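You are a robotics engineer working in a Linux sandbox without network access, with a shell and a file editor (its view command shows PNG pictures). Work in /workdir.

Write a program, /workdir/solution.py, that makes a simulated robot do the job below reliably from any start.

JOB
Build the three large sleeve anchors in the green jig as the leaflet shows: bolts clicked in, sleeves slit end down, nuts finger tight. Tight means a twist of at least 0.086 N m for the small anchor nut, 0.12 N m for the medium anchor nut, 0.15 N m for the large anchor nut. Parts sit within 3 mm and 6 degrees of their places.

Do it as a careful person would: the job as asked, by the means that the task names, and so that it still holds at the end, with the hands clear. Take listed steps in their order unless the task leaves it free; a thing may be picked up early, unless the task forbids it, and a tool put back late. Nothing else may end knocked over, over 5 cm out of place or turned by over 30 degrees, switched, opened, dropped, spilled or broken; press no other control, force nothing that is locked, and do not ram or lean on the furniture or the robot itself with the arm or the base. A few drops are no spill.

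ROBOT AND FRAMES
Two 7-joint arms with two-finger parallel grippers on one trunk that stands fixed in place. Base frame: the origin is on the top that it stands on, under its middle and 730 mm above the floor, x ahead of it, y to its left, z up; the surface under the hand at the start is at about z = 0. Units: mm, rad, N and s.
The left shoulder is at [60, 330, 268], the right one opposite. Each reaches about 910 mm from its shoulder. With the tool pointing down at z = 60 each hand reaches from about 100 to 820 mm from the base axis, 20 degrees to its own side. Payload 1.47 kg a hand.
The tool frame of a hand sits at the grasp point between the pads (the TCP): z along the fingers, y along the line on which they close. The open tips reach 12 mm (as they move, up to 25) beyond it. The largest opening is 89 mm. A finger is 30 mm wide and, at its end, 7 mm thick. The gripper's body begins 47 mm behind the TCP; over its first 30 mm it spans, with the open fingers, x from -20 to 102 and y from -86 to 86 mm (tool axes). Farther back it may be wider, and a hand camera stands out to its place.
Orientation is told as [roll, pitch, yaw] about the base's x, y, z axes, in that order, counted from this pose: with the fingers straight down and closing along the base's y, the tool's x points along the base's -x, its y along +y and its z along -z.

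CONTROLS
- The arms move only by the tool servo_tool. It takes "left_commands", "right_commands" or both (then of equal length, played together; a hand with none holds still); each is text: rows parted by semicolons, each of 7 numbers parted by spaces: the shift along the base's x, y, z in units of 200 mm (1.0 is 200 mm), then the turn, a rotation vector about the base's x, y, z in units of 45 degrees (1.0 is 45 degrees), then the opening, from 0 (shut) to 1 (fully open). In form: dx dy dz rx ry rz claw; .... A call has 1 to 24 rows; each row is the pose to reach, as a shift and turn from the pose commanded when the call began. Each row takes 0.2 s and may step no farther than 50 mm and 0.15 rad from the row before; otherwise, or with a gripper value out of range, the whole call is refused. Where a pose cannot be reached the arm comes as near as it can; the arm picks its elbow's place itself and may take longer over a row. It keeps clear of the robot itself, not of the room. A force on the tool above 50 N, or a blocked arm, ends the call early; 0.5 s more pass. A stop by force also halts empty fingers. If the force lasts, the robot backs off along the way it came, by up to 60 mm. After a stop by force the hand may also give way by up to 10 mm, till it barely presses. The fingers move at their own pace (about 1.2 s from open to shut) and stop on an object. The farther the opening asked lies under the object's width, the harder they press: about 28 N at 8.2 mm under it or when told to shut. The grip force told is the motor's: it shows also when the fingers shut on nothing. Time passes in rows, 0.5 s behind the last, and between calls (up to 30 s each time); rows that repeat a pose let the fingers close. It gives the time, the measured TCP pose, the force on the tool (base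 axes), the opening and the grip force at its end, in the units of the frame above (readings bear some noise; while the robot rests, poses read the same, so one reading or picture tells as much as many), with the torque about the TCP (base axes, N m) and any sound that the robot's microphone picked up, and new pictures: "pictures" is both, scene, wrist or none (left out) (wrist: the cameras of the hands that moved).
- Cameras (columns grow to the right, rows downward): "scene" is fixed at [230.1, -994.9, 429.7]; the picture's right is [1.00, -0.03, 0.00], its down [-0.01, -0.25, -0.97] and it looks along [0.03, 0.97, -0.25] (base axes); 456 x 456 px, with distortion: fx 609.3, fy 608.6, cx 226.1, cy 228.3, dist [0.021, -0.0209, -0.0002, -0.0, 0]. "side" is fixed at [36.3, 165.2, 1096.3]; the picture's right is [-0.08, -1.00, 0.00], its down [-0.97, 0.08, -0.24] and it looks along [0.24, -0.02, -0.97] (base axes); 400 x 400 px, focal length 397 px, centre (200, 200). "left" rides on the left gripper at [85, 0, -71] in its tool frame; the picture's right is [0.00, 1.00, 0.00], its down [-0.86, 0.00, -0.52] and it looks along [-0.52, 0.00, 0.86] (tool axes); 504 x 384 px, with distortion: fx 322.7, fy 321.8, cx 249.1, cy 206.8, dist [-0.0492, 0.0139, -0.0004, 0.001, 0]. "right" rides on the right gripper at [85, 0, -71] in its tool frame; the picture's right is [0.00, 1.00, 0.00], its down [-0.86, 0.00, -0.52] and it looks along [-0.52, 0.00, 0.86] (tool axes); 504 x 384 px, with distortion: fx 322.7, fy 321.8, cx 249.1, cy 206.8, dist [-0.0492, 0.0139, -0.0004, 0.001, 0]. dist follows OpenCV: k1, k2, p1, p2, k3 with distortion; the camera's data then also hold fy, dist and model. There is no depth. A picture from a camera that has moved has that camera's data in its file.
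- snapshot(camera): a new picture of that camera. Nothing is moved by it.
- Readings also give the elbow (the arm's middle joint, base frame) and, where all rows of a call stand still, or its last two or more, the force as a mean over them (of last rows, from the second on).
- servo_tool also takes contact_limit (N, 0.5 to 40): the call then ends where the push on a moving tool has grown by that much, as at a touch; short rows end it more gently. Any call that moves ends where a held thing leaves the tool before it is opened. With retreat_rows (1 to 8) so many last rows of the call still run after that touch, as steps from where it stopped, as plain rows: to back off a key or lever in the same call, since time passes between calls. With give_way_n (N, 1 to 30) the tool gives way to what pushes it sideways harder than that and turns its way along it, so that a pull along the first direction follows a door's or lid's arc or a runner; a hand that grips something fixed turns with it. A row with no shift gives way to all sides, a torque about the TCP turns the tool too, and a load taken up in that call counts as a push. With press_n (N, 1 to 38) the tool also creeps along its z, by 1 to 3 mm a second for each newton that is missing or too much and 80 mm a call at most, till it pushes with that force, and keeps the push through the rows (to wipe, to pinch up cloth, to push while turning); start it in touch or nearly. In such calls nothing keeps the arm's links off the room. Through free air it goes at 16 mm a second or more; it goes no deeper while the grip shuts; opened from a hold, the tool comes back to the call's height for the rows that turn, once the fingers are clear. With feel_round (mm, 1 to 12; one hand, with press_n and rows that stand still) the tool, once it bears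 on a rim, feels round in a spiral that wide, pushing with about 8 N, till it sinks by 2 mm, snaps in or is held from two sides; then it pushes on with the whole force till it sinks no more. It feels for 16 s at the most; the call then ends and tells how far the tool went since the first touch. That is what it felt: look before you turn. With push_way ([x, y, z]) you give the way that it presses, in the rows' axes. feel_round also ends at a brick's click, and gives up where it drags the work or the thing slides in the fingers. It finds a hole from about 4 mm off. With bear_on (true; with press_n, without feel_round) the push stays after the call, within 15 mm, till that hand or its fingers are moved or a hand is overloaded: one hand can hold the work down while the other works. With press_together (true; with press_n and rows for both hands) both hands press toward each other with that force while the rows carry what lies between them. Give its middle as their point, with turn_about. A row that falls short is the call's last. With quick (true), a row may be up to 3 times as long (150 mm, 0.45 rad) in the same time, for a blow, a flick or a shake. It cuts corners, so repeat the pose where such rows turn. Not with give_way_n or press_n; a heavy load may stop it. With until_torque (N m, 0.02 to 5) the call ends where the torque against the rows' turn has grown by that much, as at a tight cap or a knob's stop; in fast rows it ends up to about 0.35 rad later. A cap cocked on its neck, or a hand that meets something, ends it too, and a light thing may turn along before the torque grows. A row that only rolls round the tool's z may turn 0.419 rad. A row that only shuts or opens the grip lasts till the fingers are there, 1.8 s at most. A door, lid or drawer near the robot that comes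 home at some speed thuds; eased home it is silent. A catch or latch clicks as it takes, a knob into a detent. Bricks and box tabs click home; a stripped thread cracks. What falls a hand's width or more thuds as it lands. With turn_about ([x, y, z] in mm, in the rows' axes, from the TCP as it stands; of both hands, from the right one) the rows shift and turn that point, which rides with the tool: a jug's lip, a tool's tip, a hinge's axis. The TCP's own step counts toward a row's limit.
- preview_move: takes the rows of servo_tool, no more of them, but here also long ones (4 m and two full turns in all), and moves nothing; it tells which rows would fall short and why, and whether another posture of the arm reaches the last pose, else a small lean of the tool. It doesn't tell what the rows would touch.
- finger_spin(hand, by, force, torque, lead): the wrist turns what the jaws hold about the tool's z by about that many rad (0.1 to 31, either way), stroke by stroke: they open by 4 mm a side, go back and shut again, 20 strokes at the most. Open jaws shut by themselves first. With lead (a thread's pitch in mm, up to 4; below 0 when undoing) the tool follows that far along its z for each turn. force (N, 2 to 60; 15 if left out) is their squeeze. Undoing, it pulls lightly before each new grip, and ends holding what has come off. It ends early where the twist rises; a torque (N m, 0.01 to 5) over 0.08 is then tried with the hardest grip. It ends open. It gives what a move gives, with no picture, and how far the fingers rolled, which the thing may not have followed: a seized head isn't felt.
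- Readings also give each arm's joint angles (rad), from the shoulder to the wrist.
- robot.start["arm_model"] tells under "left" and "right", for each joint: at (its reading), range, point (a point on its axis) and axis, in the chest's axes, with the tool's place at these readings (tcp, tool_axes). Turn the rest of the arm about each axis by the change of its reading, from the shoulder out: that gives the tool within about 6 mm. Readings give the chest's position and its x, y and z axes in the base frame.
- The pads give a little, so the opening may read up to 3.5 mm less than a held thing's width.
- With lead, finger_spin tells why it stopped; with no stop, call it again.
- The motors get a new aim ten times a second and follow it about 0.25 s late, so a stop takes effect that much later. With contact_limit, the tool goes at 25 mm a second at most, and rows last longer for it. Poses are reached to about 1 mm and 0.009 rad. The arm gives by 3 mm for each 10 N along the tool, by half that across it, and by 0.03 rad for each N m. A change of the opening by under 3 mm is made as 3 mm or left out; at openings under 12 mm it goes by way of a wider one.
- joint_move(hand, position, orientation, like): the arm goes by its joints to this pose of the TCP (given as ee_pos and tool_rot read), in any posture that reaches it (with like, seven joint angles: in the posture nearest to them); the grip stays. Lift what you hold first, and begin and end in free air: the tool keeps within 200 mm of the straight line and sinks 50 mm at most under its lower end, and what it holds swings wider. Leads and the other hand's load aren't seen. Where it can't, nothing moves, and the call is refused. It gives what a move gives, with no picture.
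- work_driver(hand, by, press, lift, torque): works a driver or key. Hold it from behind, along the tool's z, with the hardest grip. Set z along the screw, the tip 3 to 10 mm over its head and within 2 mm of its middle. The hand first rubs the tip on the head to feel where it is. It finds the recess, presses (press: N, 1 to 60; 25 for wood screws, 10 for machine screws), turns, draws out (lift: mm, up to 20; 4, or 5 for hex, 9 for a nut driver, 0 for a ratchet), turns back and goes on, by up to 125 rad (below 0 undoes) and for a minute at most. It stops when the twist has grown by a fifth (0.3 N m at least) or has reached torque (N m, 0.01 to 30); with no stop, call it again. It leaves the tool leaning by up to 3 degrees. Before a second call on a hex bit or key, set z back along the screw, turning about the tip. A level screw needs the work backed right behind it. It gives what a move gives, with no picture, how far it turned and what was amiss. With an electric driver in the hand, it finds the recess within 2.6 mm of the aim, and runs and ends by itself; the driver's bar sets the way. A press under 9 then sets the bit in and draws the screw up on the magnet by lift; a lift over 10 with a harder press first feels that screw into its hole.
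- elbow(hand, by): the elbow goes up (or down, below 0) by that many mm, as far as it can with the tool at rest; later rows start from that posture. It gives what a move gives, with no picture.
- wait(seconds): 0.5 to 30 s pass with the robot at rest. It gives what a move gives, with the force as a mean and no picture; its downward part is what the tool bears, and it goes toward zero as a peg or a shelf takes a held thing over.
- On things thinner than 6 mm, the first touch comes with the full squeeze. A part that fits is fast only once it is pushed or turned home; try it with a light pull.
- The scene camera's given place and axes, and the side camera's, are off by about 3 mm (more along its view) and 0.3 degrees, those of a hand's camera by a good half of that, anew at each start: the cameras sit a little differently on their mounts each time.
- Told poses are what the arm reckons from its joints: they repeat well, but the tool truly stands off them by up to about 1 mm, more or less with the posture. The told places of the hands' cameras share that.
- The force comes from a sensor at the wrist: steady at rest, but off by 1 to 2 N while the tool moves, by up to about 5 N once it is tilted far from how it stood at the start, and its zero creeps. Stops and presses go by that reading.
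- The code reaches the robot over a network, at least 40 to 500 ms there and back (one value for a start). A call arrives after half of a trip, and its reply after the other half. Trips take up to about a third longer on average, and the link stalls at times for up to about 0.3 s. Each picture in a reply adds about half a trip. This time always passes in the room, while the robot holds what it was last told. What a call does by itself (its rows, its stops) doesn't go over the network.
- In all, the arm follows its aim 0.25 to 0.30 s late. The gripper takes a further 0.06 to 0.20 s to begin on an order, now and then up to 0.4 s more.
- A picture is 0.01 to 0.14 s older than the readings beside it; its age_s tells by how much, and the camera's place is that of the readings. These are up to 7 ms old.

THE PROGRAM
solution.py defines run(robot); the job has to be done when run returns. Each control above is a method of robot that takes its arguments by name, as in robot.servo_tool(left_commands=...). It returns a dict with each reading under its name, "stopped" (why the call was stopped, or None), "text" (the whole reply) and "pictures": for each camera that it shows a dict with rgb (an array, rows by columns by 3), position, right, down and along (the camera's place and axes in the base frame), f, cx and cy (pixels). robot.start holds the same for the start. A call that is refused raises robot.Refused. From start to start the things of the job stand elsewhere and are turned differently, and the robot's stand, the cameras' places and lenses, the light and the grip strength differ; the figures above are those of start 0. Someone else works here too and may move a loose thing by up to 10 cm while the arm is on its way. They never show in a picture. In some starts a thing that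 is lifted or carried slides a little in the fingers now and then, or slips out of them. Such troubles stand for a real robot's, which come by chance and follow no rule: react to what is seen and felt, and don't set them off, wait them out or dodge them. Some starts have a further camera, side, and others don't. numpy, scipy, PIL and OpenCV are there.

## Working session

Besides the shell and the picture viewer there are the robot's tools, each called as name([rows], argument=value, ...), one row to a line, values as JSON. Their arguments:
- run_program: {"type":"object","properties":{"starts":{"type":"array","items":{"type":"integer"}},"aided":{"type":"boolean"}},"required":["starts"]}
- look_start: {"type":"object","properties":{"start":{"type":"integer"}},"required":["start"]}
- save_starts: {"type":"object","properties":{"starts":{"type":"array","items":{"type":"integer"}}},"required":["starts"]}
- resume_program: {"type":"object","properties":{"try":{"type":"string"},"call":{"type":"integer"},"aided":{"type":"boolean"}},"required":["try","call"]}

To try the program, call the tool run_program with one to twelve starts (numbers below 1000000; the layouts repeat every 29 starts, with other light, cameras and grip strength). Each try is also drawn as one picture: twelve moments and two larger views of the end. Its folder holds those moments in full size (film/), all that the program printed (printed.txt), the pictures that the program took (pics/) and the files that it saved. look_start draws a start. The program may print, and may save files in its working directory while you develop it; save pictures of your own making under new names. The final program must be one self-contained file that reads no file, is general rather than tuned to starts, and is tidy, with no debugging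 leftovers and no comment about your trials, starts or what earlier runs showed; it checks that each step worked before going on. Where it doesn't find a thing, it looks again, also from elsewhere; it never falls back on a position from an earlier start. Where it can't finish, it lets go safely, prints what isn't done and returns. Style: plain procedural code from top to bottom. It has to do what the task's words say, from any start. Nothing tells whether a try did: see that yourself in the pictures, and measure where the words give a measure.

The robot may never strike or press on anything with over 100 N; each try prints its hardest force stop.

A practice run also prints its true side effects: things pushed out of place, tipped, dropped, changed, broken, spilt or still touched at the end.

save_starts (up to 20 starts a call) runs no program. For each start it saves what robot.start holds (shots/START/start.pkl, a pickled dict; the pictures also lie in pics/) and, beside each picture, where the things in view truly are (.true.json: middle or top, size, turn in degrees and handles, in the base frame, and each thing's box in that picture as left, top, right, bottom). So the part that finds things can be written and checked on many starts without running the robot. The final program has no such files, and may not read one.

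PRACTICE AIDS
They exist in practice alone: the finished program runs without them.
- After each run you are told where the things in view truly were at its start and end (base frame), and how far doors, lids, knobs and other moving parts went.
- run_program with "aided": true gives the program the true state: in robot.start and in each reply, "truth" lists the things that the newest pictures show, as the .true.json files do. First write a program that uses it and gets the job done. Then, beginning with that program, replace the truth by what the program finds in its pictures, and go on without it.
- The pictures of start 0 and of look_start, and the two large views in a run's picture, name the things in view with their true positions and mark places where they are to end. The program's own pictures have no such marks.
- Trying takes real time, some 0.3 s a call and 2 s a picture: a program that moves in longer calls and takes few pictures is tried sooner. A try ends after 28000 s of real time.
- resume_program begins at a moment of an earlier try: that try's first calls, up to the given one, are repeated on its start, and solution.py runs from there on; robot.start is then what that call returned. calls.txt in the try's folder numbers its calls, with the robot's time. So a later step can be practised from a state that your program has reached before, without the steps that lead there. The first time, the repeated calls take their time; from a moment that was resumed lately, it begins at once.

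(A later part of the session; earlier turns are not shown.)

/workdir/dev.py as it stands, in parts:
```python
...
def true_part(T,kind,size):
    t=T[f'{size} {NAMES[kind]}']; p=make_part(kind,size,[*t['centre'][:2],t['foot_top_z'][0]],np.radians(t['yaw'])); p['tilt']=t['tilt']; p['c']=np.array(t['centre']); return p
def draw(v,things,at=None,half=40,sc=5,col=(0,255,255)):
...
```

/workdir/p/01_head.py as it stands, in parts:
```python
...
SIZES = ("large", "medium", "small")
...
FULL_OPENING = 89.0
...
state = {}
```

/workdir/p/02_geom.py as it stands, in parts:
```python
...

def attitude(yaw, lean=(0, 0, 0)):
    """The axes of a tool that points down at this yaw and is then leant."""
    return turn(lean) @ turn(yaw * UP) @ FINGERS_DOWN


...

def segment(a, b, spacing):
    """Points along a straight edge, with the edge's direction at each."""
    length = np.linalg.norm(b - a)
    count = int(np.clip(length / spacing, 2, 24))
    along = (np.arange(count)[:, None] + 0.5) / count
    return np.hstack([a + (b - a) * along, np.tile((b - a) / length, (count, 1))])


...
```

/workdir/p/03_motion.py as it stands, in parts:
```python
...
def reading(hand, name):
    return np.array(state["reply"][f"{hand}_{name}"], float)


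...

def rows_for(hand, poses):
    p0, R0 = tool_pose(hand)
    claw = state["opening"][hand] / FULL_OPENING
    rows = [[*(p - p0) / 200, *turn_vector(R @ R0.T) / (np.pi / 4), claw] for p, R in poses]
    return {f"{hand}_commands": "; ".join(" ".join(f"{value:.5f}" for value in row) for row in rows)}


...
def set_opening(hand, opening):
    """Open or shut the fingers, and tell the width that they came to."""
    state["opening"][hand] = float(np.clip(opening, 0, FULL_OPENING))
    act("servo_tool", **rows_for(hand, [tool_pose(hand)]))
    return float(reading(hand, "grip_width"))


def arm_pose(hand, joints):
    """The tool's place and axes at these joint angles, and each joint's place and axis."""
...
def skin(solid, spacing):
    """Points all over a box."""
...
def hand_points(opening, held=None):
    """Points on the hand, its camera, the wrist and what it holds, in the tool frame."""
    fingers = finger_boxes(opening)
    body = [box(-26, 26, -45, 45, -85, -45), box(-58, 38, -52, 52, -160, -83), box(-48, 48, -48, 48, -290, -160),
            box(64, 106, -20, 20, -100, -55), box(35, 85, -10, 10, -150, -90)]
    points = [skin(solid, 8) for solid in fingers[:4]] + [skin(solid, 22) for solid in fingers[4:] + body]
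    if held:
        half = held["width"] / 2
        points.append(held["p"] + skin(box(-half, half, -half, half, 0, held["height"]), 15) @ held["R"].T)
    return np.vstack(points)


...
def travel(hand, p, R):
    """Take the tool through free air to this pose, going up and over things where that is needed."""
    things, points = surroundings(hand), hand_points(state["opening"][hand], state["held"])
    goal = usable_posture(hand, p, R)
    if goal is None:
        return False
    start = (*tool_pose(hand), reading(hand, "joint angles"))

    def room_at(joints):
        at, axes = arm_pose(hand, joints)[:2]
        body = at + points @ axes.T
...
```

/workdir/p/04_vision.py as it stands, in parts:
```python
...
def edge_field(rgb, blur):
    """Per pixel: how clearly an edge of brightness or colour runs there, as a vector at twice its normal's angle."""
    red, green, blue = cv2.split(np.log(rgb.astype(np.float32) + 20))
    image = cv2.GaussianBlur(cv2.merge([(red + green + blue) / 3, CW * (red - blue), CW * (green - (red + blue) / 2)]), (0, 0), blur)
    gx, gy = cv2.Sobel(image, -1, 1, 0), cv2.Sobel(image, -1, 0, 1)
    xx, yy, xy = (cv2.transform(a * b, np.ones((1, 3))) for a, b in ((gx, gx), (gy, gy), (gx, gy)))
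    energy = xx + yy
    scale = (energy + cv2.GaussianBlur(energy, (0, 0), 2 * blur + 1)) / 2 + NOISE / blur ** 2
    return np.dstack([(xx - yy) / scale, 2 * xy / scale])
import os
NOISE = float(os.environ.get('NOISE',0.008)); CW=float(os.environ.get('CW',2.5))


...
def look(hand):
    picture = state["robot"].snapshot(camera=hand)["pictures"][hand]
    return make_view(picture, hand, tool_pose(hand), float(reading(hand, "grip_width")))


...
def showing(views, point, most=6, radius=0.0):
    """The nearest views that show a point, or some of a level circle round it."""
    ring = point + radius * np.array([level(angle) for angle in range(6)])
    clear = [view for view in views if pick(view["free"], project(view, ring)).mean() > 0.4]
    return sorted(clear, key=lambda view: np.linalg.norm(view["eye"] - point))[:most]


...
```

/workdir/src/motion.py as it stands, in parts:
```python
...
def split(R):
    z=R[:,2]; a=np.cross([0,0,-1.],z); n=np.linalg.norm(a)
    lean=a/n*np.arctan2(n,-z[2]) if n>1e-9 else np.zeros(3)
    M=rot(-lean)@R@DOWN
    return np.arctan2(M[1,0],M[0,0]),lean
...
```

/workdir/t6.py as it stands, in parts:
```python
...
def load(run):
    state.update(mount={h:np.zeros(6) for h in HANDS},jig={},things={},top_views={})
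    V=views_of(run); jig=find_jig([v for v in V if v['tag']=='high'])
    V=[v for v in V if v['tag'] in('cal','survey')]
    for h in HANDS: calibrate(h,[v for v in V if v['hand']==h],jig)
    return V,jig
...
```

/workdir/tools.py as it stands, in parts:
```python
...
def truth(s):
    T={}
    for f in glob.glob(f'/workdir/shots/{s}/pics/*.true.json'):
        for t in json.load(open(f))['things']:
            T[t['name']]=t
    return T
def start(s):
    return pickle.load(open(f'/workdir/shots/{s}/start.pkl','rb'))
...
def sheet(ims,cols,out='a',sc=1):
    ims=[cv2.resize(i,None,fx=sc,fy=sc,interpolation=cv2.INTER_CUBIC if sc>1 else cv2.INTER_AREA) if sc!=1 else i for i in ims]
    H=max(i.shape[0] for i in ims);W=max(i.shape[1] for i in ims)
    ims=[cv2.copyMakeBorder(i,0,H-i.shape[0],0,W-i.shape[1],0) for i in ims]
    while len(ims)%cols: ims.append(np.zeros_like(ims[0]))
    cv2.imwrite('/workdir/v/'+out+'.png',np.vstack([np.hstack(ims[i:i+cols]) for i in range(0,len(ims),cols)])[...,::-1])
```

```bash
cd /workdir && cat p/05_search.py p/06_survey.py hooks.py ex.py dev.py tools.py t6.py t7.py
```

```text
# ---------------------------------------------------------------- finding things

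def top_view(views, area, z, grain):
    """The edges of all views, laid on the level plane at height z. Edges at that height add up."""
    x, y = np.meshgrid(np.arange(area[0], area[1], grain), np.arange(area[2], area[3], grain))
    points = np.dstack([x, y, np.full_like(x, z)]).astype(np.float32)
    total, weights = np.zeros((*x.shape, 2), np.float32), np.full(x.shape, 1e-3, np.float32)
    for view in views:
        rough = points[::8, ::8]
        rows, columns = np.nonzero(pick(view["free"], project(view, rough)) * (abs(rough - view["eye"]).max(-1) < 700))
        if len(rows):
            window = np.s_[max(rows.min() - 1, 0) * 8:rows.max() * 8 + 8, max(columns.min() - 1, 0) * 8:columns.max() * 8 + 8]
            pixels = project(view, points[window])
            weight = pick(view["free"], pixels) * (300 / np.linalg.norm(points[window] - view["eye"], axis=-1)) ** 3
            total[window] += (weight * pick(view["rest"], pixels))[..., None] * edge_field(pick(view["rgb"], pixels), 1.0)
            weights[window] += weight
    return total / (weights + 0.2)[..., None]


def candidates(rests, views, area, grain, most, planes):
    """The likeliest places in an area for a thing in one of these rests (a thing at the origin, its edges' height)."""
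    found = []
    for thing, z in rests:
        key = 2.0 * round(z / 2)
        if key not in planes:
            planes[key] = top_view(views, area, key, grain)
        points, directions = outline(thing, np.array([0.0, 0.0, 1e5]))
        near = abs(points[:, 2] - z) < 3 + 0.3 * thing.get("width", 0)
        cells, normals = np.round(points[near, :2] / grain).astype(int), 2 * heading(directions[near].T) + np.pi
        half = abs(cells).max()
        scores = 0
        for channel, value in enumerate((np.cos(normals), np.sin(normals))):
            kernel = np.zeros((2 * half + 1, 2 * half + 1), np.float32)
            np.add.at(kernel, (cells[:, 1] + half, cells[:, 0] + half), value / near.sum())
            scores += cv2.filter2D(planes[key][..., channel], -1, kernel, borderType=cv2.BORDER_CONSTANT)
        rows, columns = np.nonzero((scores >= cv2.dilate(scores, np.ones((9, 9)))) & (scores > 0.1))
        for i in np.argsort(-scores[rows, columns])[:most]:
            shift = np.array([area[0] + columns[i] * grain, area[2] + rows[i] * grain, 0])
            found.append(dict(thing, p=thing["p"] + shift, score=scores[rows[i], columns[i]]))
    kept = []
    for thing in sorted(found, key=lambda thing: -thing["score"]):
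        if sum(np.linalg.norm(middle(thing) - middle(other)) < 12 for other in kept) < 2:
            kept.append(thing)
    return kept[:most]


def find_jig(views):
    views = [near_green(view) for view in views]
    rests = [(make_thing("jig", jig_shape(), yaw=np.radians(yaw)), SEAT_TOP) for yaw in range(-8, 9, 2)]
    guesses = candidates(rests, views, (150, 450, -450, 600), 2.0, 6, {})
    guesses += [dict(guess, R=turn(np.pi * UP) @ guess["R"]) for guess in guesses]
    fits = [fit(guess, views, np.diag([3, 3, 0, 0, 0, 0.02])) for guess in guesses]
    return max(fits, key=lambda jig: jig["score"], default={"score": 0.0})


def seat_place(jig, size):
    return jig["p"] + jig["R"] @ (0, SEAT_PLACE[size], 0)


def seat_sightings(views, jig):
    """Where in each view the seats show, if the jig lies about as given."""
    sightings = []
    for view in views:
        for size in SIZES:
            shape = [rod(0, 0, SEAT_WIDTH[size], PLATE_TOP - SEAT_TOP, 0)]
            seat = make_thing("seat", shape, seat_place(jig, size) + SEAT_TOP * UP)
            rim = seat["p"] + 24 * np.array([level(angle) for angle in np.arange(8) * np.pi / 4])
            if pick(view["free"], project(view, rim)).min() > 0.5 and np.linalg.norm(view["eye"] - seat["p"]) < 450:
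                seat = fit(best_shift(seat, [view], 12), [view], np.diag([1, 1, 0, 0, 0, 0]))
                if seat["score"] > 0.95:
                    sightings.append((jig, view, size, project(view, seat["p"])))
    return sightings


def calibrate(hand, views, jig):
    """Find the error of a camera's mount, and the jig as this arm reckons it, from views of the seats."""
    sightings = max((seat_sightings(views, way) for way in (jig, dict(jig, R=turn(np.pi * UP) @ jig["R"]))), key=len)
    if len(sightings) < 4:
        return False
    jig = sightings[0][0]

    def unpack(x):
        return x[:6] * (1, 1, 1, 1e-3, 1e-3, 1e-3), dict(jig, p=jig["p"] + x[6:9], R=turn(x[9] * 1e-3 * UP) @ jig["R"])

    def errors(x):
        mount, moved = unpack(x)
        misses = [project(apply_mount(view, mount), seat_place(moved, size) + SEAT_TOP * UP) - pixel
                  for _, view, size, pixel in sightings]
        return np.concatenate([np.ravel(misses) / 0.3, x / (2, 2, 3, 4, 4, 4, 20, 20, 0.7, 50)])

    state["mount"][hand], state["jig"][hand] = unpack(least_squares(errors, np.zeros(10), loss="soft_l1").x)
    for view in views:
        apply_mount(view, state["mount"][hand])
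    return True


def find_leaflet(views, jig):
    rests = [(leaflet_at((0, 0, 0), np.radians(yaw)), 0.0) for yaw in range(-120, -59, 2)]
    guesses = candidates(rests, views, (350, 620, jig["p"][1] - 500, jig["p"][1] + 500), 2.0, 4, {})
    fits = []
    for guess in guesses:
        along, back = guess["R"][:, 0], np.cross(UP, guess["R"][:, 0])
        slides = np.array([[*(along * u + back * v), 0, 0, 0] for u in range(-120, 121, 4) for v in range(-12, 13, 3)])
        guess = moved_by(guess, slides[match(guess, views, slides, fine=False).argmax()])
        fits.append(fit(guess, views, np.diag([3, 3, 0, 0, 0, 0.02])))
    return max(fits, key=lambda thing: thing["score"], default=None)


def find_board(kind, views, area):
    board = make_thing(f"{kind} board", board_shape(kind))
    rests = [(dict(board, R=turn(np.radians(yaw) * UP)), BOARD_TOP) for yaw in range(0, 180, 3)]
    guesses = candidates(rests, views, area, 2.0, 4, {})
    guesses += [dict(guess, R=turn(np.pi * UP) @ guess["R"]) for guess in guesses]
    return [fit(guess, showing(views, guess["p"], 6, 60), np.diag([2, 2, 0, 0, 0, 0.02])) for guess in guesses]


def with_axis(part, axis, centre, spin=0.0):
    """The part with its axis along this direction and its middle at this point."""
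    return dict(part, R=turn(swing_between(UP, axis)) @ turn(spin * UP), p=np.array(centre, float) - axis * part["height"] / 2)


def resting_ways(part, odd):
    """How a part may rest, each with the height of its clearest edges: upright, or else lying or propped on an edge."""
    width, height = part["width"], part["height"]
    spins = np.radians([0, 15, 30, 45]) if part["kind"] == "nut" else [0.0]
    if not odd:
        return [[(with_axis(part, UP, (0, 0, z + height / 2), spin), z + height) for spin in spins] for z in (0, BOARD_TOP)]
    if part["kind"] in ("nut", "washer"):
        z = height / 2 + 0.22 * width
        axes = [turn(0.45 * level(angle)) @ UP for angle in np.arange(8) * np.pi / 4]
        return [[(with_axis(part, axis, (0, 0, z), spin), z + height / 2) for axis in axes for spin in spins[::2]]]
    return [[(with_axis(part, level(angle), (0, 0, z + width / 2)), z + width / 2) for angle in np.radians(range(0, 180, 8))]
            for z in (0, 12)]


def stored_part(kind, size, board):
    """Where a bolt or washer is kept on its board."""
    place = (ROW_PLACE[size] * ROW_STEP[kind], ROW_SIDE, BOARD_TOP if kind == "bolt" else 17.0)
    return dict(make_part(kind, size, board["p"] + board["R"] @ place), hidden_below=25.0 if kind == "bolt" else -1.0)


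def fit_upright(part, views, shift=2.0):
    views = showing(views, middle(part), 6, part["width"] / 2)
    return fit(part, views, np.diag([shift, shift, 0.3, 0, 0, 0.2 * (part["kind"] == "nut")]))


def fit_freely(part, views, shift=2.0, tilt=0.15):
    views = showing(views, middle(part), 6, part["width"] / 2)
    spin = [0, 0, 0, *part["R"][:, 2] * 0.2 * (part["kind"] == "nut")]
    tilts = [[0, 0, 0, *part["R"][:, k] * tilt * min(1, 30 / part["height"])] for k in (0, 1)]
    return fit(part, views, [*np.diag([shift, shift, shift, 0, 0, 0]), spin, *tilts], 16)


def fit_thoroughly(part, views):
    """Fit a part that rests in some odd way, from several first guesses round its pose."""
    guesses = [part]
    for k in (0, 1):
        for sign in (-1, 1):
            guesses.append(moved_by(part, np.append(np.zeros(3), sign * part["R"][:, k] * min(0.35, 12 / part["height"]))))
    if part["kind"] == "nut":
        guesses += [moved_by(guess, np.append(np.zeros(3), guess["R"][:, 2] * np.pi / 6)) for guess in guesses]
    if part["kind"] == "bolt":
        guesses += [moved_by(guess, np.append(np.zeros(3), guess["R"][:, 0] * np.pi)) for guess in guesses]
    best = max((fit_freely(guess, views, 3.0) for guess in guesses), key=lambda guess: guess["score"])
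    return fit_freely(best, views, 1.0, 0.07)


def could_be_there(part, others):
    """A part cannot share its place with another thing, nor lie under the leaflet."""
    core = part["p"] + np.outer(np.linspace(0.3, 0.9, 5), part["R"][:, 2] * part["height"])
    for other in others:
        if other["name"] == "leaflet":
            u, _, out = (core.mean(0) - other["p"]) @ other["R"]
            if abs(u) < 210 and out < 0:
                return False
        elif "hidden_below" not in part or "board" not in other["name"]:
            if distance_to(other, core).min() < (0.3 * part["width"] if "kind" in other else -1):
                return False
    return core[:, 2].min() > -2


def accept(fits, least):
    """Take the best fits as found, each part and each place once."""
    things = state["things"]
    for part in sorted(fits, key=lambda part: least[part["kind"]] - part["score"]):
        if part["name"] not in things and part["score"] > least[part["kind"]] and could_be_there(part, [stand(), *things.values()]):
            things[part["name"]] = part


def take_stock(views):
    """Find the boards and all parts that are not built in yet."""
    things, jig_y = state["things"], state["things"]["jig"]["p"][1]
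    area = (-80, 640, jig_y - 600, jig_y + 600)
    for kind, least in (("bolt", 0.5), ("washer", 0.72)):
        board = max(find_board(kind, views, area), key=lambda board: board["score"], default={"score": 0.0})
        if board["score"] > least:
            things[board["name"]] = board
    loose = [make_part(kind, size) for kind in KINDS for size in SIZES if f"{size} {kind}" not in state["built"]]
    for part in loose:
        things.pop(part["name"], None)
    accept([fit_upright(stored_part(part["kind"], part["size"], things[part["kind"] + " board"]), views, 1.0)
            for part in loose if part["kind"] + " board" in things], {"bolt": 0.35, "washer": 0.6})
    for odd, least in ((False, SURE), (True, LIKELY)):
        unexplained, planes, fits = [without(view, things.values()) for view in views], {}, []
        for part in loose:
            if part["name"] not in things:
                ways = resting_ways(part, False) + (resting_ways(part, True) if odd else [])
                guesses = [guess for rests in ways for guess in candidates(rests, unexplained, area, 1.5, 4, planes)]
                tried = [(fit_freely if odd else fit_upright)(guess, unexplained) for guess in guesses]
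                tried = sorted((guess for guess in tried if could_be_there(guess, [stand(), *things.values()])), key=lambda guess: -guess["score"])
                fits += [fit_thoroughly(guess, unexplained) for guess in tried[:3]] if odd else tried
        state.setdefault('fits',[]).extend(fits)
        accept(fits, least)


# ---------------------------------------------------------------- looking round

def look_from(hand, p, yaw):
    """A view from a pose with the fingers down, in a list; none if the hand cannot get there."""
    for change in (0, 0.3, -0.3):
        if usable_posture(hand, p, attitude(yaw + change)) is not None:
            take_turn(hand)
            return [look(hand)] if travel(hand, p, attitude(yaw + change)) else []
    return []


def locate_jig():
    """Lift both hands clear of the bench, then look down from either side till the jig shows."""
    views = []
    for hand in HANDS:
        state["opening"][hand] = 0.0
        p = tool_pose(hand)[0]
        go_straight(hand, p + max(400 - p[2], 0) * UP)
    for x, y, slant in ((310, 330, 0), (330, 250, 0.5), (330, 150, -0.5)):
        for hand in HANDS:
            views += look_from(hand, np.array([x, SIDE[hand] * y, 420.0]), slant - SIDE[hand] * np.pi / 2)
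        jig = find_jig(views)
        if jig["score"] > 0.45:
            return jig
    raise RuntimeError("the jig is not to be seen")


def learn_camera(hand, jig):
    """Look at the jig from four sides, which shows how this hand's camera sits."""
    spot = min((jig["p"] + shift * jig["R"][:, 1] for shift in range(-200, 201, 10)),
               key=lambda p: np.linalg.norm(p - jig["p"]) + 10 * max(np.hypot(*(p - SHOULDER[hand])[:2]) - 610, 0))
    outward = heading(spot - SHOULDER[hand])
    views = []
    for roll, z in ((2.35, 165), (0.8, 200), (-0.8, 165), (-2.35, 200)):
        views += look_from(hand, spot + z * UP, outward + np.pi + roll)
    return views


def sweep_bench(hand, jig, x=300.0, z=270.0, shift=0.0, slant=0.0):
    """Views along this hand's side of the bench, looking one way and then the other."""
    stations = [y for y in jig["p"][1] + shift + np.arange(-420, 421, 140) if (y >= 0) == (hand == "left")]
    stations = stations[::SIDE[hand]]
    views = []
    for yaw, places in ((-np.pi / 2, stations), (np.pi / 2, stations[::-1])):
        for y in places:
            views += look_from(hand, np.array([x, y, z]), yaw + slant)
    return views


def begin(robot):
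    state.clear()
    state.update(robot=robot, reply=robot.start, arms=robot.start["arm_model"], chest=np.array(robot.start["chest position"]),
                 opening={}, mount={hand: np.zeros(6) for hand in HANDS}, jig={}, things={}, built=set(),
                 room=room_round(600), active=None, held=None)


import pickle, time
_log=open('log.txt','w')
def log(*a):
    _log.write(' '.join(str(np.round(x,2).tolist() if isinstance(x,(np.ndarray,np.floating,float)) else x) for x in a)+'\n'); _log.flush()
_act=act
def act(control,**kw):
    try: r=_act(control,**kw)
    except state['robot'].Refused as e:
        state['calls']=state.get('calls',0)+1; log('  REFUSED',control,kw.get('position'),str(e)[:300]); raise
    h=kw.get('hand') or ('left' if 'left_commands' in kw else 'right' if 'right_commands' in kw else state.get('active') or 'left')
    state['calls']=state.get('calls',0)+1
    ex=[l[:260].split('; the commanded')[0].replace('the force on the tool changed by as much as was asked','touch') for l in r['text'].split('\n') if not l.startswith(('left_','right_','chest','t:','left joints','right joints','stops so far','left joint','right joint'))]
    log('  #%d'%state['calls'],control[:6],h[0],{k:(round(v,2) if isinstance(v,float) else v) for k,v in kw.items() if 'commands' not in k and k not in('hand','position','orientation','like')} or '','t',r['t'],r[h+'_ee_pos'],r[h+'_tool_rot'],'F',r[h+'_contact_force'],'T',r[h+'_wrist_torque'],'w',r[h+'_grip_width'],r[h+'_gripper_force'],*ex)
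    return r
def look(hand):
    state['calls']=state.get('calls',0)+1
    r=state['robot'].snapshot(camera=hand); p=r['pictures'][hand]; q=dict(p); q['rgb']=cv2.imencode('.png',p['rgb'])[1]
    state['npic']=state.get('npic',-1)+1
    q.update(tag=state.get('tag'),hand=hand,truth=r.get('truth'),pose=tool_pose(hand),width=float(reading(hand,'grip_width')),joints=state['reply'][hand+'_joint angles'],elbow=state['reply'][hand+'_elbow'],mount=state['mount'][hand])
    with open('pics.pkl','ab') as f: pickle.dump(q,f)
    log('  pic',state['npic'],state.get('tag'))
    v=make_view(p,hand,tool_pose(hand),float(reading(hand,'grip_width'))); v['truth']=r.get('truth'); return v
_travel=travel
def travel(hand,p,R):
    t=time.process_time(); ok=_travel(hand,p,R)
    if not ok: log('  TRAVEL FAILED',hand,p,*yaw_and_lean(R))
    return ok
def run(robot):
    begin(robot); state['tag']='high'
    jig=locate_jig(); log('jig',jig['p'],heading(jig['R'][:,0]),jig['score'])
    state['things']['jig']=jig; state['room']=room_round(jig['p'][1])
    for hand in HANDS[::-1]:
        state['tag']='cal'; views=learn_camera(hand,jig)
        state['tag']='survey'; views+=sweep_bench(hand,jig)
        n=calibrate(hand,views,jig); log('cal',hand,n,state['mount'][hand]*[1,1,1,1e3,1e3,1e3],state['jig'][hand]['p'],heading(state['jig'][hand]['R'][:,0])*1000)
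import glob,sys,os,pickle,time
from tools import *
for f in sorted(glob.glob('/workdir/p/0*.py')): exec(compile(open(f).read(),f,'exec'))
state['mount']={h:np.zeros(6) for h in HANDS}
def views_of(run,tag=None):
    out=[]
    for c in pics(run):
        if c['hand'] in HANDS and (tag is None or c['tag']==tag):
            v=make_view(c,c['hand'],c['pose'],c['width']); v['tag']=c['tag']; v['truth']=c.get('truth'); out.append(v)
    return out
NAMES={'bolt':'cone bolt','sleeve':'slit sleeve','washer':'anchor washer','nut':'anchor nut'}
def true_part(T,kind,size):
    t=T[f'{size} {NAMES[kind]}']; p=make_part(kind,size,[*t['centre'][:2],t['foot_top_z'][0]],np.radians(t['yaw'])); p['tilt']=t['tilt']; p['c']=np.array(t['centre']); return p
def draw(v,things,at=None,half=40,sc=5,col=(0,255,255)):
    im=v['rgb']; o=np.zeros(2)
    if at is not None:
        o=np.round(project(v,np.array(at,float)))-half
        im=cv2.warpAffine(im,np.array([[1,0,-o[0]],[0,1,-o[1]]]),(2*half,2*half))
    im=cv2.resize(im,None,fx=sc,fy=sc,interpolation=cv2.INTER_CUBIC)
    for t in things:
        for q in (project(v,outline(t,v['eye'])[0])-o+0.5)*sc-0.5:
            if abs(q).max()<1e4: cv2.circle(im,(int(round(q[0])),int(round(q[1]))),1,col,-1)
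    return im[::-1,::-1].copy()
import json,glob,pickle,numpy as np,cv2
def truth(s):
    T={}
    for f in glob.glob(f'/workdir/shots/{s}/pics/*.true.json'):
        for t in json.load(open(f))['things']:
            T[t['name']]=t
    return T
def start(s):
    return pickle.load(open(f'/workdir/shots/{s}/start.pkl','rb'))
def proj(c,P):
    P=np.asarray(P,float)-c['position']
    x=P@c['right'];y=P@c['down'];z=P@c['along']
    x=x/z;y=y/z
    if 'dist' in c:
        k1,k2,p1,p2,k3=c['dist']; r2=x*x+y*y; k=1+r2*(k1+r2*(k2+r2*k3))
        x,y=x*k+2*p1*x*y+p2*(r2+2*x*x),y*k+p1*(r2+2*y*y)+2*p2*x*y
    return np.stack([c['cx']+c['f']*x,c['cy']+c.get('fy',c['f'])*y],-1)
def ray(c,uv):
    uv=np.asarray(uv,float)
    K=np.array([[c['f'],0,c['cx']],[0,c.get('fy',c['f']),c['cy']],[0,0,1]])
    n=cv2.undistortPoints(uv.reshape(-1,1,2),K,np.array(c.get('dist',np.zeros(5)),float)).reshape(uv.shape)
    return n[...,:1]*c['right']+n[...,1:]*c['down']+c['along']
def onz(c,uv,z):
    d=ray(c,uv); return c['position']+d*((z-c['position'][2])/d[...,2:])
def ortho(c,x0,x1,y0,y1,z,res):
    X,Y=np.meshgrid(np.arange(x1,x0,-res),np.arange(y1,y0,-res),indexing='ij')
    uv=proj(c,np.stack([X,Y,np.full_like(X,z,dtype=float)],-1)).astype(np.float32)
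    return cv2.remap(c['rgb'],uv[...,0],uv[...,1],cv2.INTER_CUBIC)
def ld(f): return pickle.load(open(f,'rb'))
def pics(d):
    out=[]
    with open(d+'/pics.pkl','rb') as f:
        while True:
            try: c=pickle.load(f)
            except EOFError: break
            c['rgb']=cv2.imdecode(c['rgb'],1); out.append(c)
    return out
def sheet(ims,cols,out='a',sc=1):
    ims=[cv2.resize(i,None,fx=sc,fy=sc,interpolation=cv2.INTER_CUBIC if sc>1 else cv2.INTER_AREA) if sc!=1 else i for i in ims]
    H=max(i.shape[0] for i in ims);W=max(i.shape[1] for i in ims)
    ims=[cv2.copyMakeBorder(i,0,H-i.shape[0],0,W-i.shape[1],0) for i in ims]
    while len(ims)%cols: ims.append(np.zeros_like(ims[0]))
    cv2.imwrite('/workdir/v/'+out+'.png',np.vstack([np.hstack(ims[i:i+cols]) for i in range(0,len(ims),cols)])[...,::-1])
from dev import *
def load(run):
    state.update(mount={h:np.zeros(6) for h in HANDS},jig={},things={},top_views={})
    V=views_of(run); jig=find_jig([v for v in V if v['tag']=='high'])
    V=[v for v in V if v['tag'] in('cal','survey')]
    for h in HANDS: calibrate(h,[v for v in V if v['hand']==h],jig)
    return V,jig
if __name__=='__main__':
  for run in sys.argv[1:]:
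    s=int(run.split('start')[1])%29; T=truth(s); V,jig=load(run); J=jig['p'][1]; area=(0,600,J-560,J+560)
    t=time.time(); L=find_leaflet(V,jig); tl=T['sleeve anchor leaflet']; y=np.radians(tl['yaw'])
    print(s,'leaflet',np.round((L['p']-[*tl['centre'][:2],0])@turn(y*UP),1),round(np.degrees(heading(L['R'][:,0]))-tl['yaw'],1),round(L['score'],2),round(time.time()-t,1))
    for kind,n in (('bolt','bolt and sleeve board'),('washer','nut and washer board')):
        t=time.time(); B=sorted(find_board(kind,V,area),key=lambda b:-b['score']); tb=T[n]
        print('  ',kind,[(np.round(b['p'][:2]-tb['centre'][:2]).tolist(),round(np.degrees(wrap(heading(b['R'][:,0])-np.radians(tb['yaw'])))),round(float(b['score']),2)) for b in B[:5]],round(time.time()-t,1))
from t6 import *
for run in sys.argv[1:]:
    s=int(run.split('start')[1])%29; T=truth(s); V,jig=load(run); J=jig['p'][1]; t=time.time()
    state['things']={'jig':jig,'leaflet':find_leaflet(V,jig)}; state['built']=set(); state['fits']=[]
    take_stock(V); txt='%d (%ds) B %.2f %.2f'%(s,time.time()-t,*[state['things'].get(k+' board',{'score':0})['score'] for k in('bolt','washer')])
    for kind in KINDS:
        txt+=' '+kind[0].upper()
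        for size in SIZES:
            tp=true_part(T,kind,size); f=state['things'].get(tp['name'])
            bad=max([g['score'] for g in state['fits'] if g['name']==tp['name'] and np.linalg.norm(middle(g)-tp['c'])>6]+[0])
            if f is None: txt+=' MISS(t%d)'%tp['tilt']; continue
            e=np.linalg.norm(middle(f)-tp['c']); tl=np.degrees(np.arccos(abs(f['R'][2,2])))
            txt+=' %.2f'%f['score']+('/%.2f'%bad if bad>0.45 else '')+('[e%.1f t%.0f/%d]'%(e,tl,tp['tilt']) if e>2.5 or tp['tilt'] or tl>1 else '')
    print(txt,flush=True)
```

```bash
cd /workdir && (time python3 t7.py runs/013_start2 runs/013_start13 > /tmp/a.txt 2>&1 &  python3 t7.py runs/013_start20 runs/011_start0 > /tmp/b.txt 2>&1; wait); sleep 5; cat /tmp/a.txt /tmp/b.txt; cat reach.py; python3 reach.py | head -80
```

```text
/workdir/t7.py:12: RuntimeWarning: invalid value encountered in arccos
  e=np.linalg.norm(middle(f)-tp['c']); tl=np.degrees(np.arccos(abs(f['R'][2,2])))
2 (31s) B 0.68 1.12 B 0.68 0.69 0.59 S 1.04 1.03/0.65 1.03/0.70 W 1.18 1.15 1.09 N 1.08/0.69 0.72/0.62[e0.9 t26/26] 0.88/0.48
13 (36s) B 0.68 1.13 B 0.69 0.75 0.66 S 1.01[e0.8 t89/90] 0.99/0.70 1.04/0.73 W 1.08 0.99 0.96 N 1.00/0.53 0.80/0.65[e0.7 t25/24] 0.88/0.53
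20 (31s) B 0.73 1.06 B 0.54 0.65 0.68 S 1.09/0.49 0.85/0.56 1.04 W 1.07 0.91 1.00 N 1.03/0.59 0.79/0.57[e1.2 t28/28] 0.94/0.46
0 (31s) B 0.66 1.16 B 0.75 0.69 0.67 S 1.05/0.50 1.02/0.65 0.83/0.75 W 1.20 1.21 1.23 N 0.86/0.47[e0.9 t28/27] 0.87/0.58 0.94/0.56
from tools import *
JY={0:220,1:320,2:-80,3:-30,4:320,5:220,6:220,7:120,8:220,9:-80,10:20,11:20,12:20,13:-80,14:-80,15:320,16:320,17:220,18:20,19:20,20:20,21:-30,22:170,23:20,24:-80,25:70,26:-80,27:320,28:-30}
for s in range(29):
    T=truth(s); L=T['sleeve anchor leaflet']
    for n,t in T.items():
        if n.endswith(('nut','sleeve')):
            p=np.array(t['centre'][:2]); a=np.linalg.norm(p-[60,330]); b=np.linalg.norm(p-[60,-330]); m=np.linalg.norm(p)
            y=np.radians(L['yaw']); q=p-L['centre'][:2]; u=q@[np.cos(y),np.sin(y)]; v=q@[-np.sin(y),np.cos(y)]
            dl=np.hypot(max(abs(u)-210,0),max(abs(v)-96,0))
            dn=min((np.linalg.norm(p-o['centre'][:2]),k) for k,o in T.items() if k!=n and 'board' not in k and 'leaflet' not in k)
            fl=[]
            if min(a,b)<200: fl.append('BASE')
            if m<160: fl.append('MAST %d'%m)
            if dl<60: fl.append('LEAF d%d u%d v%d'%(dl,u,v))
            if dn[0]<65: fl.append('NEAR %d %s'%dn)
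            if t['tilt']: fl.append('TILT %d'%t['tilt'])
            if t['foot_top_z'][0]>5: fl.append('ONBOARD')
            if fl: print(s,n.replace('slit ','').replace('anchor ',''),p.astype(int),'L%d R%d'%(a,b),' '.join(fl))
0 medium sleeve [407 328] L347 R743 NEAR 54 small anchor nut
0 large sleeve [442 209] L400 R660 LEAF d50 u57 v-146
0 small nut [375 284] L318 R690 NEAR 54 medium slit sleeve
0 medium nut [ 271 -156] L529 R273 NEAR 53 small anchor washer ONBOARD
0 large nut [206 -83] L438 R286 TILT 27
1 small sleeve [366 354] L306 R749 NEAR 61 small anchor nut
1 medium sleeve [188 393] L142 R734 BASE
1 small nut [390 297] L331 R708 NEAR 61 small slit sleeve
1 medium nut [198 263] L153 R608 BASE
2 small sleeve [ 97 189] L145 R520 BASE
2 medium sleeve [188 282] L136 R625 BASE
2 medium nut [ 228 -259] L612 R182 BASE TILT 26
3 medium sleeve [190 234] L161 R578 BASE
3 small nut [215 -31] L392 R336 NEAR 51 medium anchor nut
3 medium nut [208 -82] L437 R288 NEAR 51 small anchor nut
4 small sleeve [208 332] L148 R678 BASE NEAR 53 medium slit sleeve
4 medium sleeve [183 285] L130 R627 BASE NEAR 53 small slit sleeve
4 medium nut [177  96] L261 R441 NEAR 60 medium anchor washer ONBOARD
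4 large nut [198 196] L192 R543 BASE
5 medium sleeve [181 280] L130 R621 BASE
5 large sleeve [273 534] L294 R889 ONBOARD
5 small nut [415  71] L439 R535 LEAF d44 u178 v-140
6 small sleeve [199 382] L148 R725 BASE
6 medium sleeve [439 497] L414 R909 TILT 90
7 small sleeve [114 177] L162 R509 BASE
7 medium sleeve [449 453] L407 R874 LEAF d54 u-257 v-123
7 small nut [516 -61] L600 R529 LEAF d39 u249 v-12
7 large nut [ 125 -212] L545 R134 BASE
8 medium sleeve [240 370] L184 R722 BASE NEAR 46 large slit sleeve TILT 90
8 large sleeve [213 332] L153 R679 BASE NEAR 46 medium slit sleeve
8 medium nut [175  15] L335 R363 NEAR 46 medium anchor washer TILT 35
9 small sleeve [203 268] L155 R614 BASE
9 large sleeve [452 270] L396 R716 LEAF d51 u-259 v-108
9 large nut [124 -78] L412 R260 MAST 146
10 large sleeve [153   5] L338 R347 MAST 153 NEAR 50 small anchor nut
10 small nut [168  53] L297 R397 NEAR 50 large slit sleeve
10 medium nut [ 112 -146] L478 R191 BASE
11 large sleeve [163 350] L104 R687 BASE
12 medium sleeve [147 419] L124 R754 BASE
12 large nut [ 150 -220] L557 R142 BASE TILT 29
13 large sleeve [329 195] L300 R589 TILT 90
13 medium nut [ 428 -328] L753 R368 NEAR 48 medium anchor washer TILT 24
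13 large nut [ 169 -382] L720 R120 BASE
14 small sleeve [ 357 -121] L540 R363 NEAR 42 medium slit sleeve
14 medium sleeve [ 399 -127] L569 R395 NEAR 42 small slit sleeve
14 small nut [ 491 -413] L858 R438 LEAF d33 u243 v-79
14 medium nut [ 184 -201] L545 R178 BASE
15 medium sleeve [ 88 526] L197 R856 BASE TILT 90
15 medium nut [496  92] L496 R606 LEAF d39 u249 v-61
16 medium sleeve [203 264] L157 R610 BASE
16 large sleeve [428 598] L455 R998 LEAF d51 u-152 v-147
16 medium nut [467 187] L431 R657 LEAF d46 u256 v-94
16 large nut [86 98] L233 R428 MAST 130
17 small sleeve [407 514] L392 R912 NEAR 56 large slit sleeve
17 medium sleeve [186 671] L363 R1008 TILT 90
17 large sleeve [352 526] L351 R904 NEAR 56 small slit sleeve
17 large nut [114 -86] L419 R249 MAST 142
18 small sleeve [270 461] L247 R818 TILT 90
18 large nut [ 179 -176] L519 R194 BASE
19 small sleeve [217 259] L172 R609 BASE TILT 90
19 large sleeve [144  -1] L341 R339 MAST 144
19 small nut [437   3] L499 R503 NEAR 61 medium anchor nut
19 medium nut [376  -1] L457 R456 NEAR 61 small anchor nut
20 medium sleeve [225 299] L167 R650 BASE ONBOARD
20 small nut [419 -28] L506 R469 LEAF d43 u96 v-139
20 medium nut [ 148 -223] L559 R138 BASE TILT 28
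20 large nut [99  8] L324 R340 MAST 99
21 small sleeve [162 200] L165 R539 BASE
21 large sleeve [242 191] L229 R551 ONBOARD
21 medium nut [ 478 -329] L780 R418 LEAF d49 u259 v-36
22 large sleeve [158 178] L180 R517 BASE
22 medium nut [ 196 -265] L610 R150 BASE
22 large nut [  76 -199] L529 R131 BASE
23 medium sleeve [160 247] L129 R585 BASE
23 large sleeve [200 189] L198 R537 BASE
23 small nut [ 117 -224] L556 R120 BASE NEAR 55 large anchor nut
23 medium nut [ 258 -344] L702 R198 BASE ONBOARD
23 large nut [ 126 -169] L503 R174 BASE NEAR 55 small anchor nut
24 large sleeve [112 -36] L369 R298 MAST 117
24 small nut [ 278 -437] L797 R242 ONBOARD
real	1m14.434s
user	1m12.999s
sys	0m0.317s
```

View /workdir/start0/pics/000_side.png

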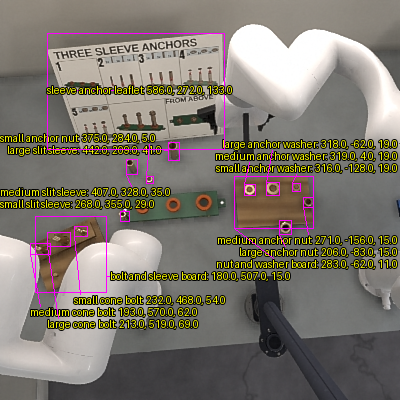

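```bash
cd /workdir && ls runs; for d in runs/00[2-9]*; do echo $d $(wc -c $d/printed.txt $d/log.txt 2>/dev/null | head -2 | awk '{print $1}'); done; grep -h -i -m3 -B3 -A3 "snap" runs/*/printed.txt runs/*/log.txt 2>/dev/null | cut -c1-330 | head -60; python3 -c "
from tools import *
print(truth(6)['medium slit sleeve']); print(truth(0)['large anchor nut']); print(truth(0)['green jig'] if 'green jig' in truth(0) else truth(0).keys())"
```

```text
002_start1
004_start7
005_start7
006_start7
007_start7
008_start7
009_start7
010_start0
010_start13
010_start15
010_start20
010_start26
010_start8
011_start0
011_start13
011_start2
012_start2
013_start12
013_start13
013_start15
013_start19
013_start2
013_start20
013_start28
013_start8
runs/002_start1 0
runs/004_start7 4696 4696
runs/005_start7 1889 1889
runs/006_start7 14702 14702
runs/007_start7 11813 11813
runs/008_start7 8578 8578
runs/009_start7 5532 5532
{'stopped': "stopped in row 11 (left hand): the force on the tool changed by as much as was asked; the commanded pose now lies on the row's line, as far along as the tool got", 't': 94.1, 'ee_pos': [290.0, 204.5, 104.6], 'tool_rot': [0.005, 0.007, 0.002], 'contact_force': [0.0, 0.2, 0.8], 'wrist_torque': [-0.03, 0.04, 0.01], 'gr
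   >> ["stopped in row 11 (left hand): the force on the tool changed by as much as was asked; the commanded pose now lies on the row's line, as far along as the tool got"]
{'stopped': None, 't': 97.0, 'ee_pos': [292.4, 204.5, 103.0], 'tool_rot': [0.005, 0.0, 0.0], 'contact_force': [-0.7, 4.3, 19.7], 'mean force': [-1.25, 3.74, 17.19], 'wrist_torque': [0.0, 0.1, -0.02], 'grip_width': 11.5, 'gripper_force': 27.7}
   >> ['heard: snap']
{'stopped': None, 't': 99.9, 'ee_pos': [293.8, 204.5, 80.1], 'tool_rot': [0.005, -0.002, 0.0], 'contact_force': [-0.6, 6.3, 22.2], 'mean force': [-0.66, 6.16, 23.15], 'wrist_torque': [0.02, 0.08, -0.03], 'grip_width': 11.5, 'gripper_force': 28.1}
   >> []
{'stopped': None, 't': 101.4, 'ee_pos': [293.7, 204.5, 80.1], 'tool_rot': [0.005, -0.004, 0.002], 'contact_force': [1.2, 7.3, 22.9], 'mean force': [1.27, 7.47, 22.86], 'wrist_torque': [0.03, 0.1, -0.01], 'grip_width': 11.5, 'gripper_force': 27.7}
--
{'stopped': None, 't': 141.6, 'ee_pos': [291.7, 118.4, 116.2], 'tool_rot': [0.002, -0.005, 0.002], 'contact_force': [-1.3, 1.7, 18.2], 'mean force': [-1.28, 1.75, 16.63], 'wrist_torque': [0.12, 0.03, 0.0], 'grip_width': 15.5, 'gripper_force': 27.7}
   >> []
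{'stopped': None, 't': 144.6, 'ee_pos': [292.6, 119.5, 102.6], 'tool_rot': [0.0, -0.007, 0.002], 'contact_force': [-1.1, 5.3, 26.2], 'mean force': [-2.93, 5.42, 27.74], 'wrist_torque': [0.12, 0.16, -0.05], 'grip_width': 15.5, 'gripper_force': 28.2}
   >> ['heard: snap']
{'stopped': None, 't': 146.0, 'ee_pos': [292.5, 119.7, 99.6], 'tool_rot': [0.0, -0.007, 0.002], 'contact_force': [-0.1, 3.9, 19.6], 'mean force': [0.08, 3.94, 19.85], 'wrist_torque': [0.06, 0.03, -0.05], 'grip_width': 15.5, 'gripper_force': 27.7}
{'stopped': None, 't': 147.9, 'ee_pos': [292.5, 119.7, 99.6], 'tool_rot': [0.0, -0.007, 0.002], 'contact_force': [0.0, 0.0, -0.4], 'mean force': [0.04, 0.13, -0.38], 'wrist_torque': [-0.01, 0.01, 0.01], 'grip_width': 40.8, 'gripper_force': 0.0}
   corr [ 2.6 -0.7  8.7] [-0.004 -0.003 -0.002] -> [-0.1  0.3  0. ] [ 0.004 -0.002  0.007]
--
  File "solution.py", line 74, in run
    move(h,[bx,by,280]); move(h,[290,sy,280]); goto(h,[290,sy,top-5-9+45]); snap(h,nm+'1')
                                               ~~~~^^^^^^^^^^^^^^^^^^^^^^^
  File "solution.py", line 50, in goto
    r=rows(h,[(e,w,S[h]['g'])]*2)
--
lift t 20.1 [344.5, 400.1, 279.8] [-0.005, 0.004, -1.569] F [0.1, -0.1, -2.9] T [0.0, 0.01, 0.0] w 19.5 28.2 
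push t 32.4 [291.4, 33.4, 130.4] [-0.002, -0.003, -1.569] F [-2.4, 1.2, 16.9] T [0.16, 0.28, 0.0] w 19.5 28.2 
top t 39.2 [290.1, 36.0, 160.1] [-0.002, -0.001, -1.569] F [-0.1, 0.4, 0.4] T [-0.05, -0.01, 0.0] w 0.0 21.8 ["stopped in row 5 (left hand): the force on the tool changed by as much as was asked; the commanded pose now lies on the row's line, as far along as the tool got"]
press t 40.8 [290.8, 34.9, 158.8] [0.002, -0.001, -1.569] F [-0.3, 0.2, 1.3] T [0.03, 0.06, 0.0] w 0.0 21.7 ['heard: snap', 'stops so far: 1, the hardest at 60 N', 'stopped in row 4 (left hand): the force on the tool passed its limit at 60 N (the readings are from after the stop); the commanded pose is now the measured one']
== bolt medium
grip t 51.9 [345.2, 454.9, 109.1] [-0.003, 0.0, -1.569] F [-0.1, 0.0, 0.1] T [-0.01, -0.02, 0.01] w 15.5 27.7 ['stops so far: 1, the hardest at 60 N']
lift t 53.6 [344.6, 455.0, 279.0] [0.0, 0.002, -1.571] F [0.2, 0.1, -1.6] T [-0.02, 0.03, 0.0] w 15.5 27.7 ['stops so far: 1, the hardest at 60 N']
push t 64.3 [291.4, 119.0, 115.1] [0.0, 0.0, -1.571] F [-3.2, 2.0, 18.8] T [0.17, 0.27, 0.01] w 15.5 28.3 ['stops so far: 1, the hardest at 60 N']
top t 71.6 [289.5, 120.8, 144.7] [0.002, -0.002, -1.571] F [0.0, 0.4, 1.0] T [-0.05, 0.02, -0.01] w 0.0 22.7 ['stops so far: 1, the hardest at 60 N', "stopped in row 5 (left hand): the force on the tool changed by as much as was asked; the commanded pose now lies on the row's line, as far along as the tool got"]
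press t 73.3 [291.6, 118.8, 143.8] [0.005, 0.0, -1.573] F [-0.4, 0.3, 0.8] T [0.0, -0.03, 0.0] w 0.0 22.2 ['heard: snap', 'stops so far: 2, the hardest at 104 N', 'stopped in row 4 (left hand): the force on the tool passed its limit at 104 N (the readings are from after the stop); the commanded pose is now the measured one']
== bolt small
grip t 84.6 [345.1, 345.2, 94.2] [-0.003, 0.0, -1.573] F [-0.5, 0.5, 0.1] T [-0.07, -0.03, 0.0] w 11.5 28.0 ['stops so far: 2, the hardest at 104 N']
lift t 86.3 [344.7, 344.7, 241.9] [0.003, 0.0, -1.571] F [-0.3, 0.6, -0.3] T [-0.08, -0.05, 0.0] w 0.0 22.7 ['stops so far: 2, the hardest at 104 N', 'stopped in row 5 (left hand): the held thing left the tool; the commanded pose is now the measured one']
{'name': 'medium slit sleeve', 'centre': [439.0, 497.0, 10.0], 'size': [20.0, 20.0, 70.0], 'yaw': -112.0, 'tilt': 90, 'foot_top_z': [-4.0, 24.0], 'box': [321, 124, 362, 177]}
{'name': 'large anchor nut', 'centre': [206.0, -83.0, 15.0], 'size': [30.0, 35.0, 16.0], 'yaw': 90.0, 'tilt': 27, 'foot_top_z': [0.0, 30.0]}
dict_keys(['small slit sleeve', 'small anchor washer', 'medium slit sleeve', 'medium anchor washer', 'large slit sleeve', 'large anchor washer', 'small cone bolt', 'small anchor nut', 'medium cone bolt', 'medium anchor nut', 'large cone bolt', 'large anchor nut', 'nut and washer board', 'sleeve anchor leaflet', 'bolt and sleeve board'])
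```

```bash
cd /workdir && python3 - <<'E'
import re
def sub(f,a,b):
    s=open(f).read(); assert a in s,(f,a); open(f,'w').write(s.replace(a,b))
sub('p/04_vision.py',"import os\nNOISE = float(os.environ.get('NOISE',0.008)); CW=float(os.environ.get('CW',2.5))\n","")
sub('p/04_vision.py',"CW * (red - blue), CW * (green","2.5 * (red - blue), 2.5 * (green")
sub('p/04_vision.py',"NOISE / blur","0.008 / blur")
sub('p/05_search.py',"        state.setdefault('fits',[]).extend(fits)\n","")
sub('p/05_search.py',"jig_y - 600, jig_y + 600)","jig_y - 580, jig_y + 600)")
sub('p/03_motion.py','hand_points(state["opening"][hand], state["held"])','hand_points(opening_of(hand), state["held"])')
sub('p/03_motion.py','def rows_for(','def opening_of(hand):\n    return float(reading(hand, "grip_width"))\n\n\ndef rows_for(')
sub('p/03_motion.py','    return float(reading(hand, "grip_width"))\n\n\ndef arm_pose','    return opening_of(hand)\n\n\ndef arm_pose')
sub('p/04_vision.py','float(reading(hand, "grip_width"))','opening_of(hand)')
sub('p/03_motion.py',"[skin(solid, 8) for solid in fingers[:4]] + [skin(solid, 22) for solid in fingers[4:] + body]","[skin(solid, spacing) for solid, spacing in zip(fingers + body, [8] * 4 + [13] * 2 + [22] * 5)]")
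sub('p/06_survey.py','state["opening"][hand] = 0.0','state["opening"][hand] = FULL_OPENING')
sub('p/02_geom.py','def attitude(','def angle_between(a, b):\n    return np.arccos(np.clip(a @ b, -1, 1))\n\n\ndef attitude(')
sub('p/02_geom.py','def segment(','''def in_frame(thing, p, R):
    """The thing as seen from a frame with this origin and these axes."""
    return dict(thing, p=(thing["p"] - p) @ R, R=R.T @ thing["R"])


def out_of_frame(thing, p, R):
    return dict(thing, p=p + R @ thing["p"], R=R @ thing["R"])


def segment(''')
E
python3 - <<'E'
import sys; sys.path.insert(0,'/workdir')
from t6 import *
st=start(0); print(np.round(st['arm_model']['left']['range'],2).tolist()); print(st['text'][:300])
ims=[]
for run in ['runs/013_start8','runs/013_start19','runs/013_start13','runs/013_start28']:
    s=int(run.split('start')[1])%29; T=truth(s); V,jig=load(run)
    for size in SIZES:
        tp=true_part(T,'sleeve',size)
        for v in showing(V,tp['c'],2): ims.append(draw(v,[],tp['c'],half=50,sc=2))
sheet(ims,6)
E
```

```text
[[-3.05, 3.05], [-2.02, 2.06], [-3.05, 3.05], [-0.05, 3.16], [-3.05, 3.05], [-1.66, 3.11], [-3.05, 3.05]]
t: 0.0
left_ee_pos: [186.0, 710.1, 334.5]
left_tool_rot: [0.0, -0.002, 0.0]
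left_contact_force: [0.0, 0.0, 0.0]
left_wrist_torque: [0.0, 0.0, 0.0]
left_grip_width: 88.8
left_gripper_force: 0.1
left_joint angles: [-1.237, -0.267, -0.012, 2.012, -0.002, 1.395, 1.894]
left_elbow: [50.9, 305.2, 565.0]
r
```

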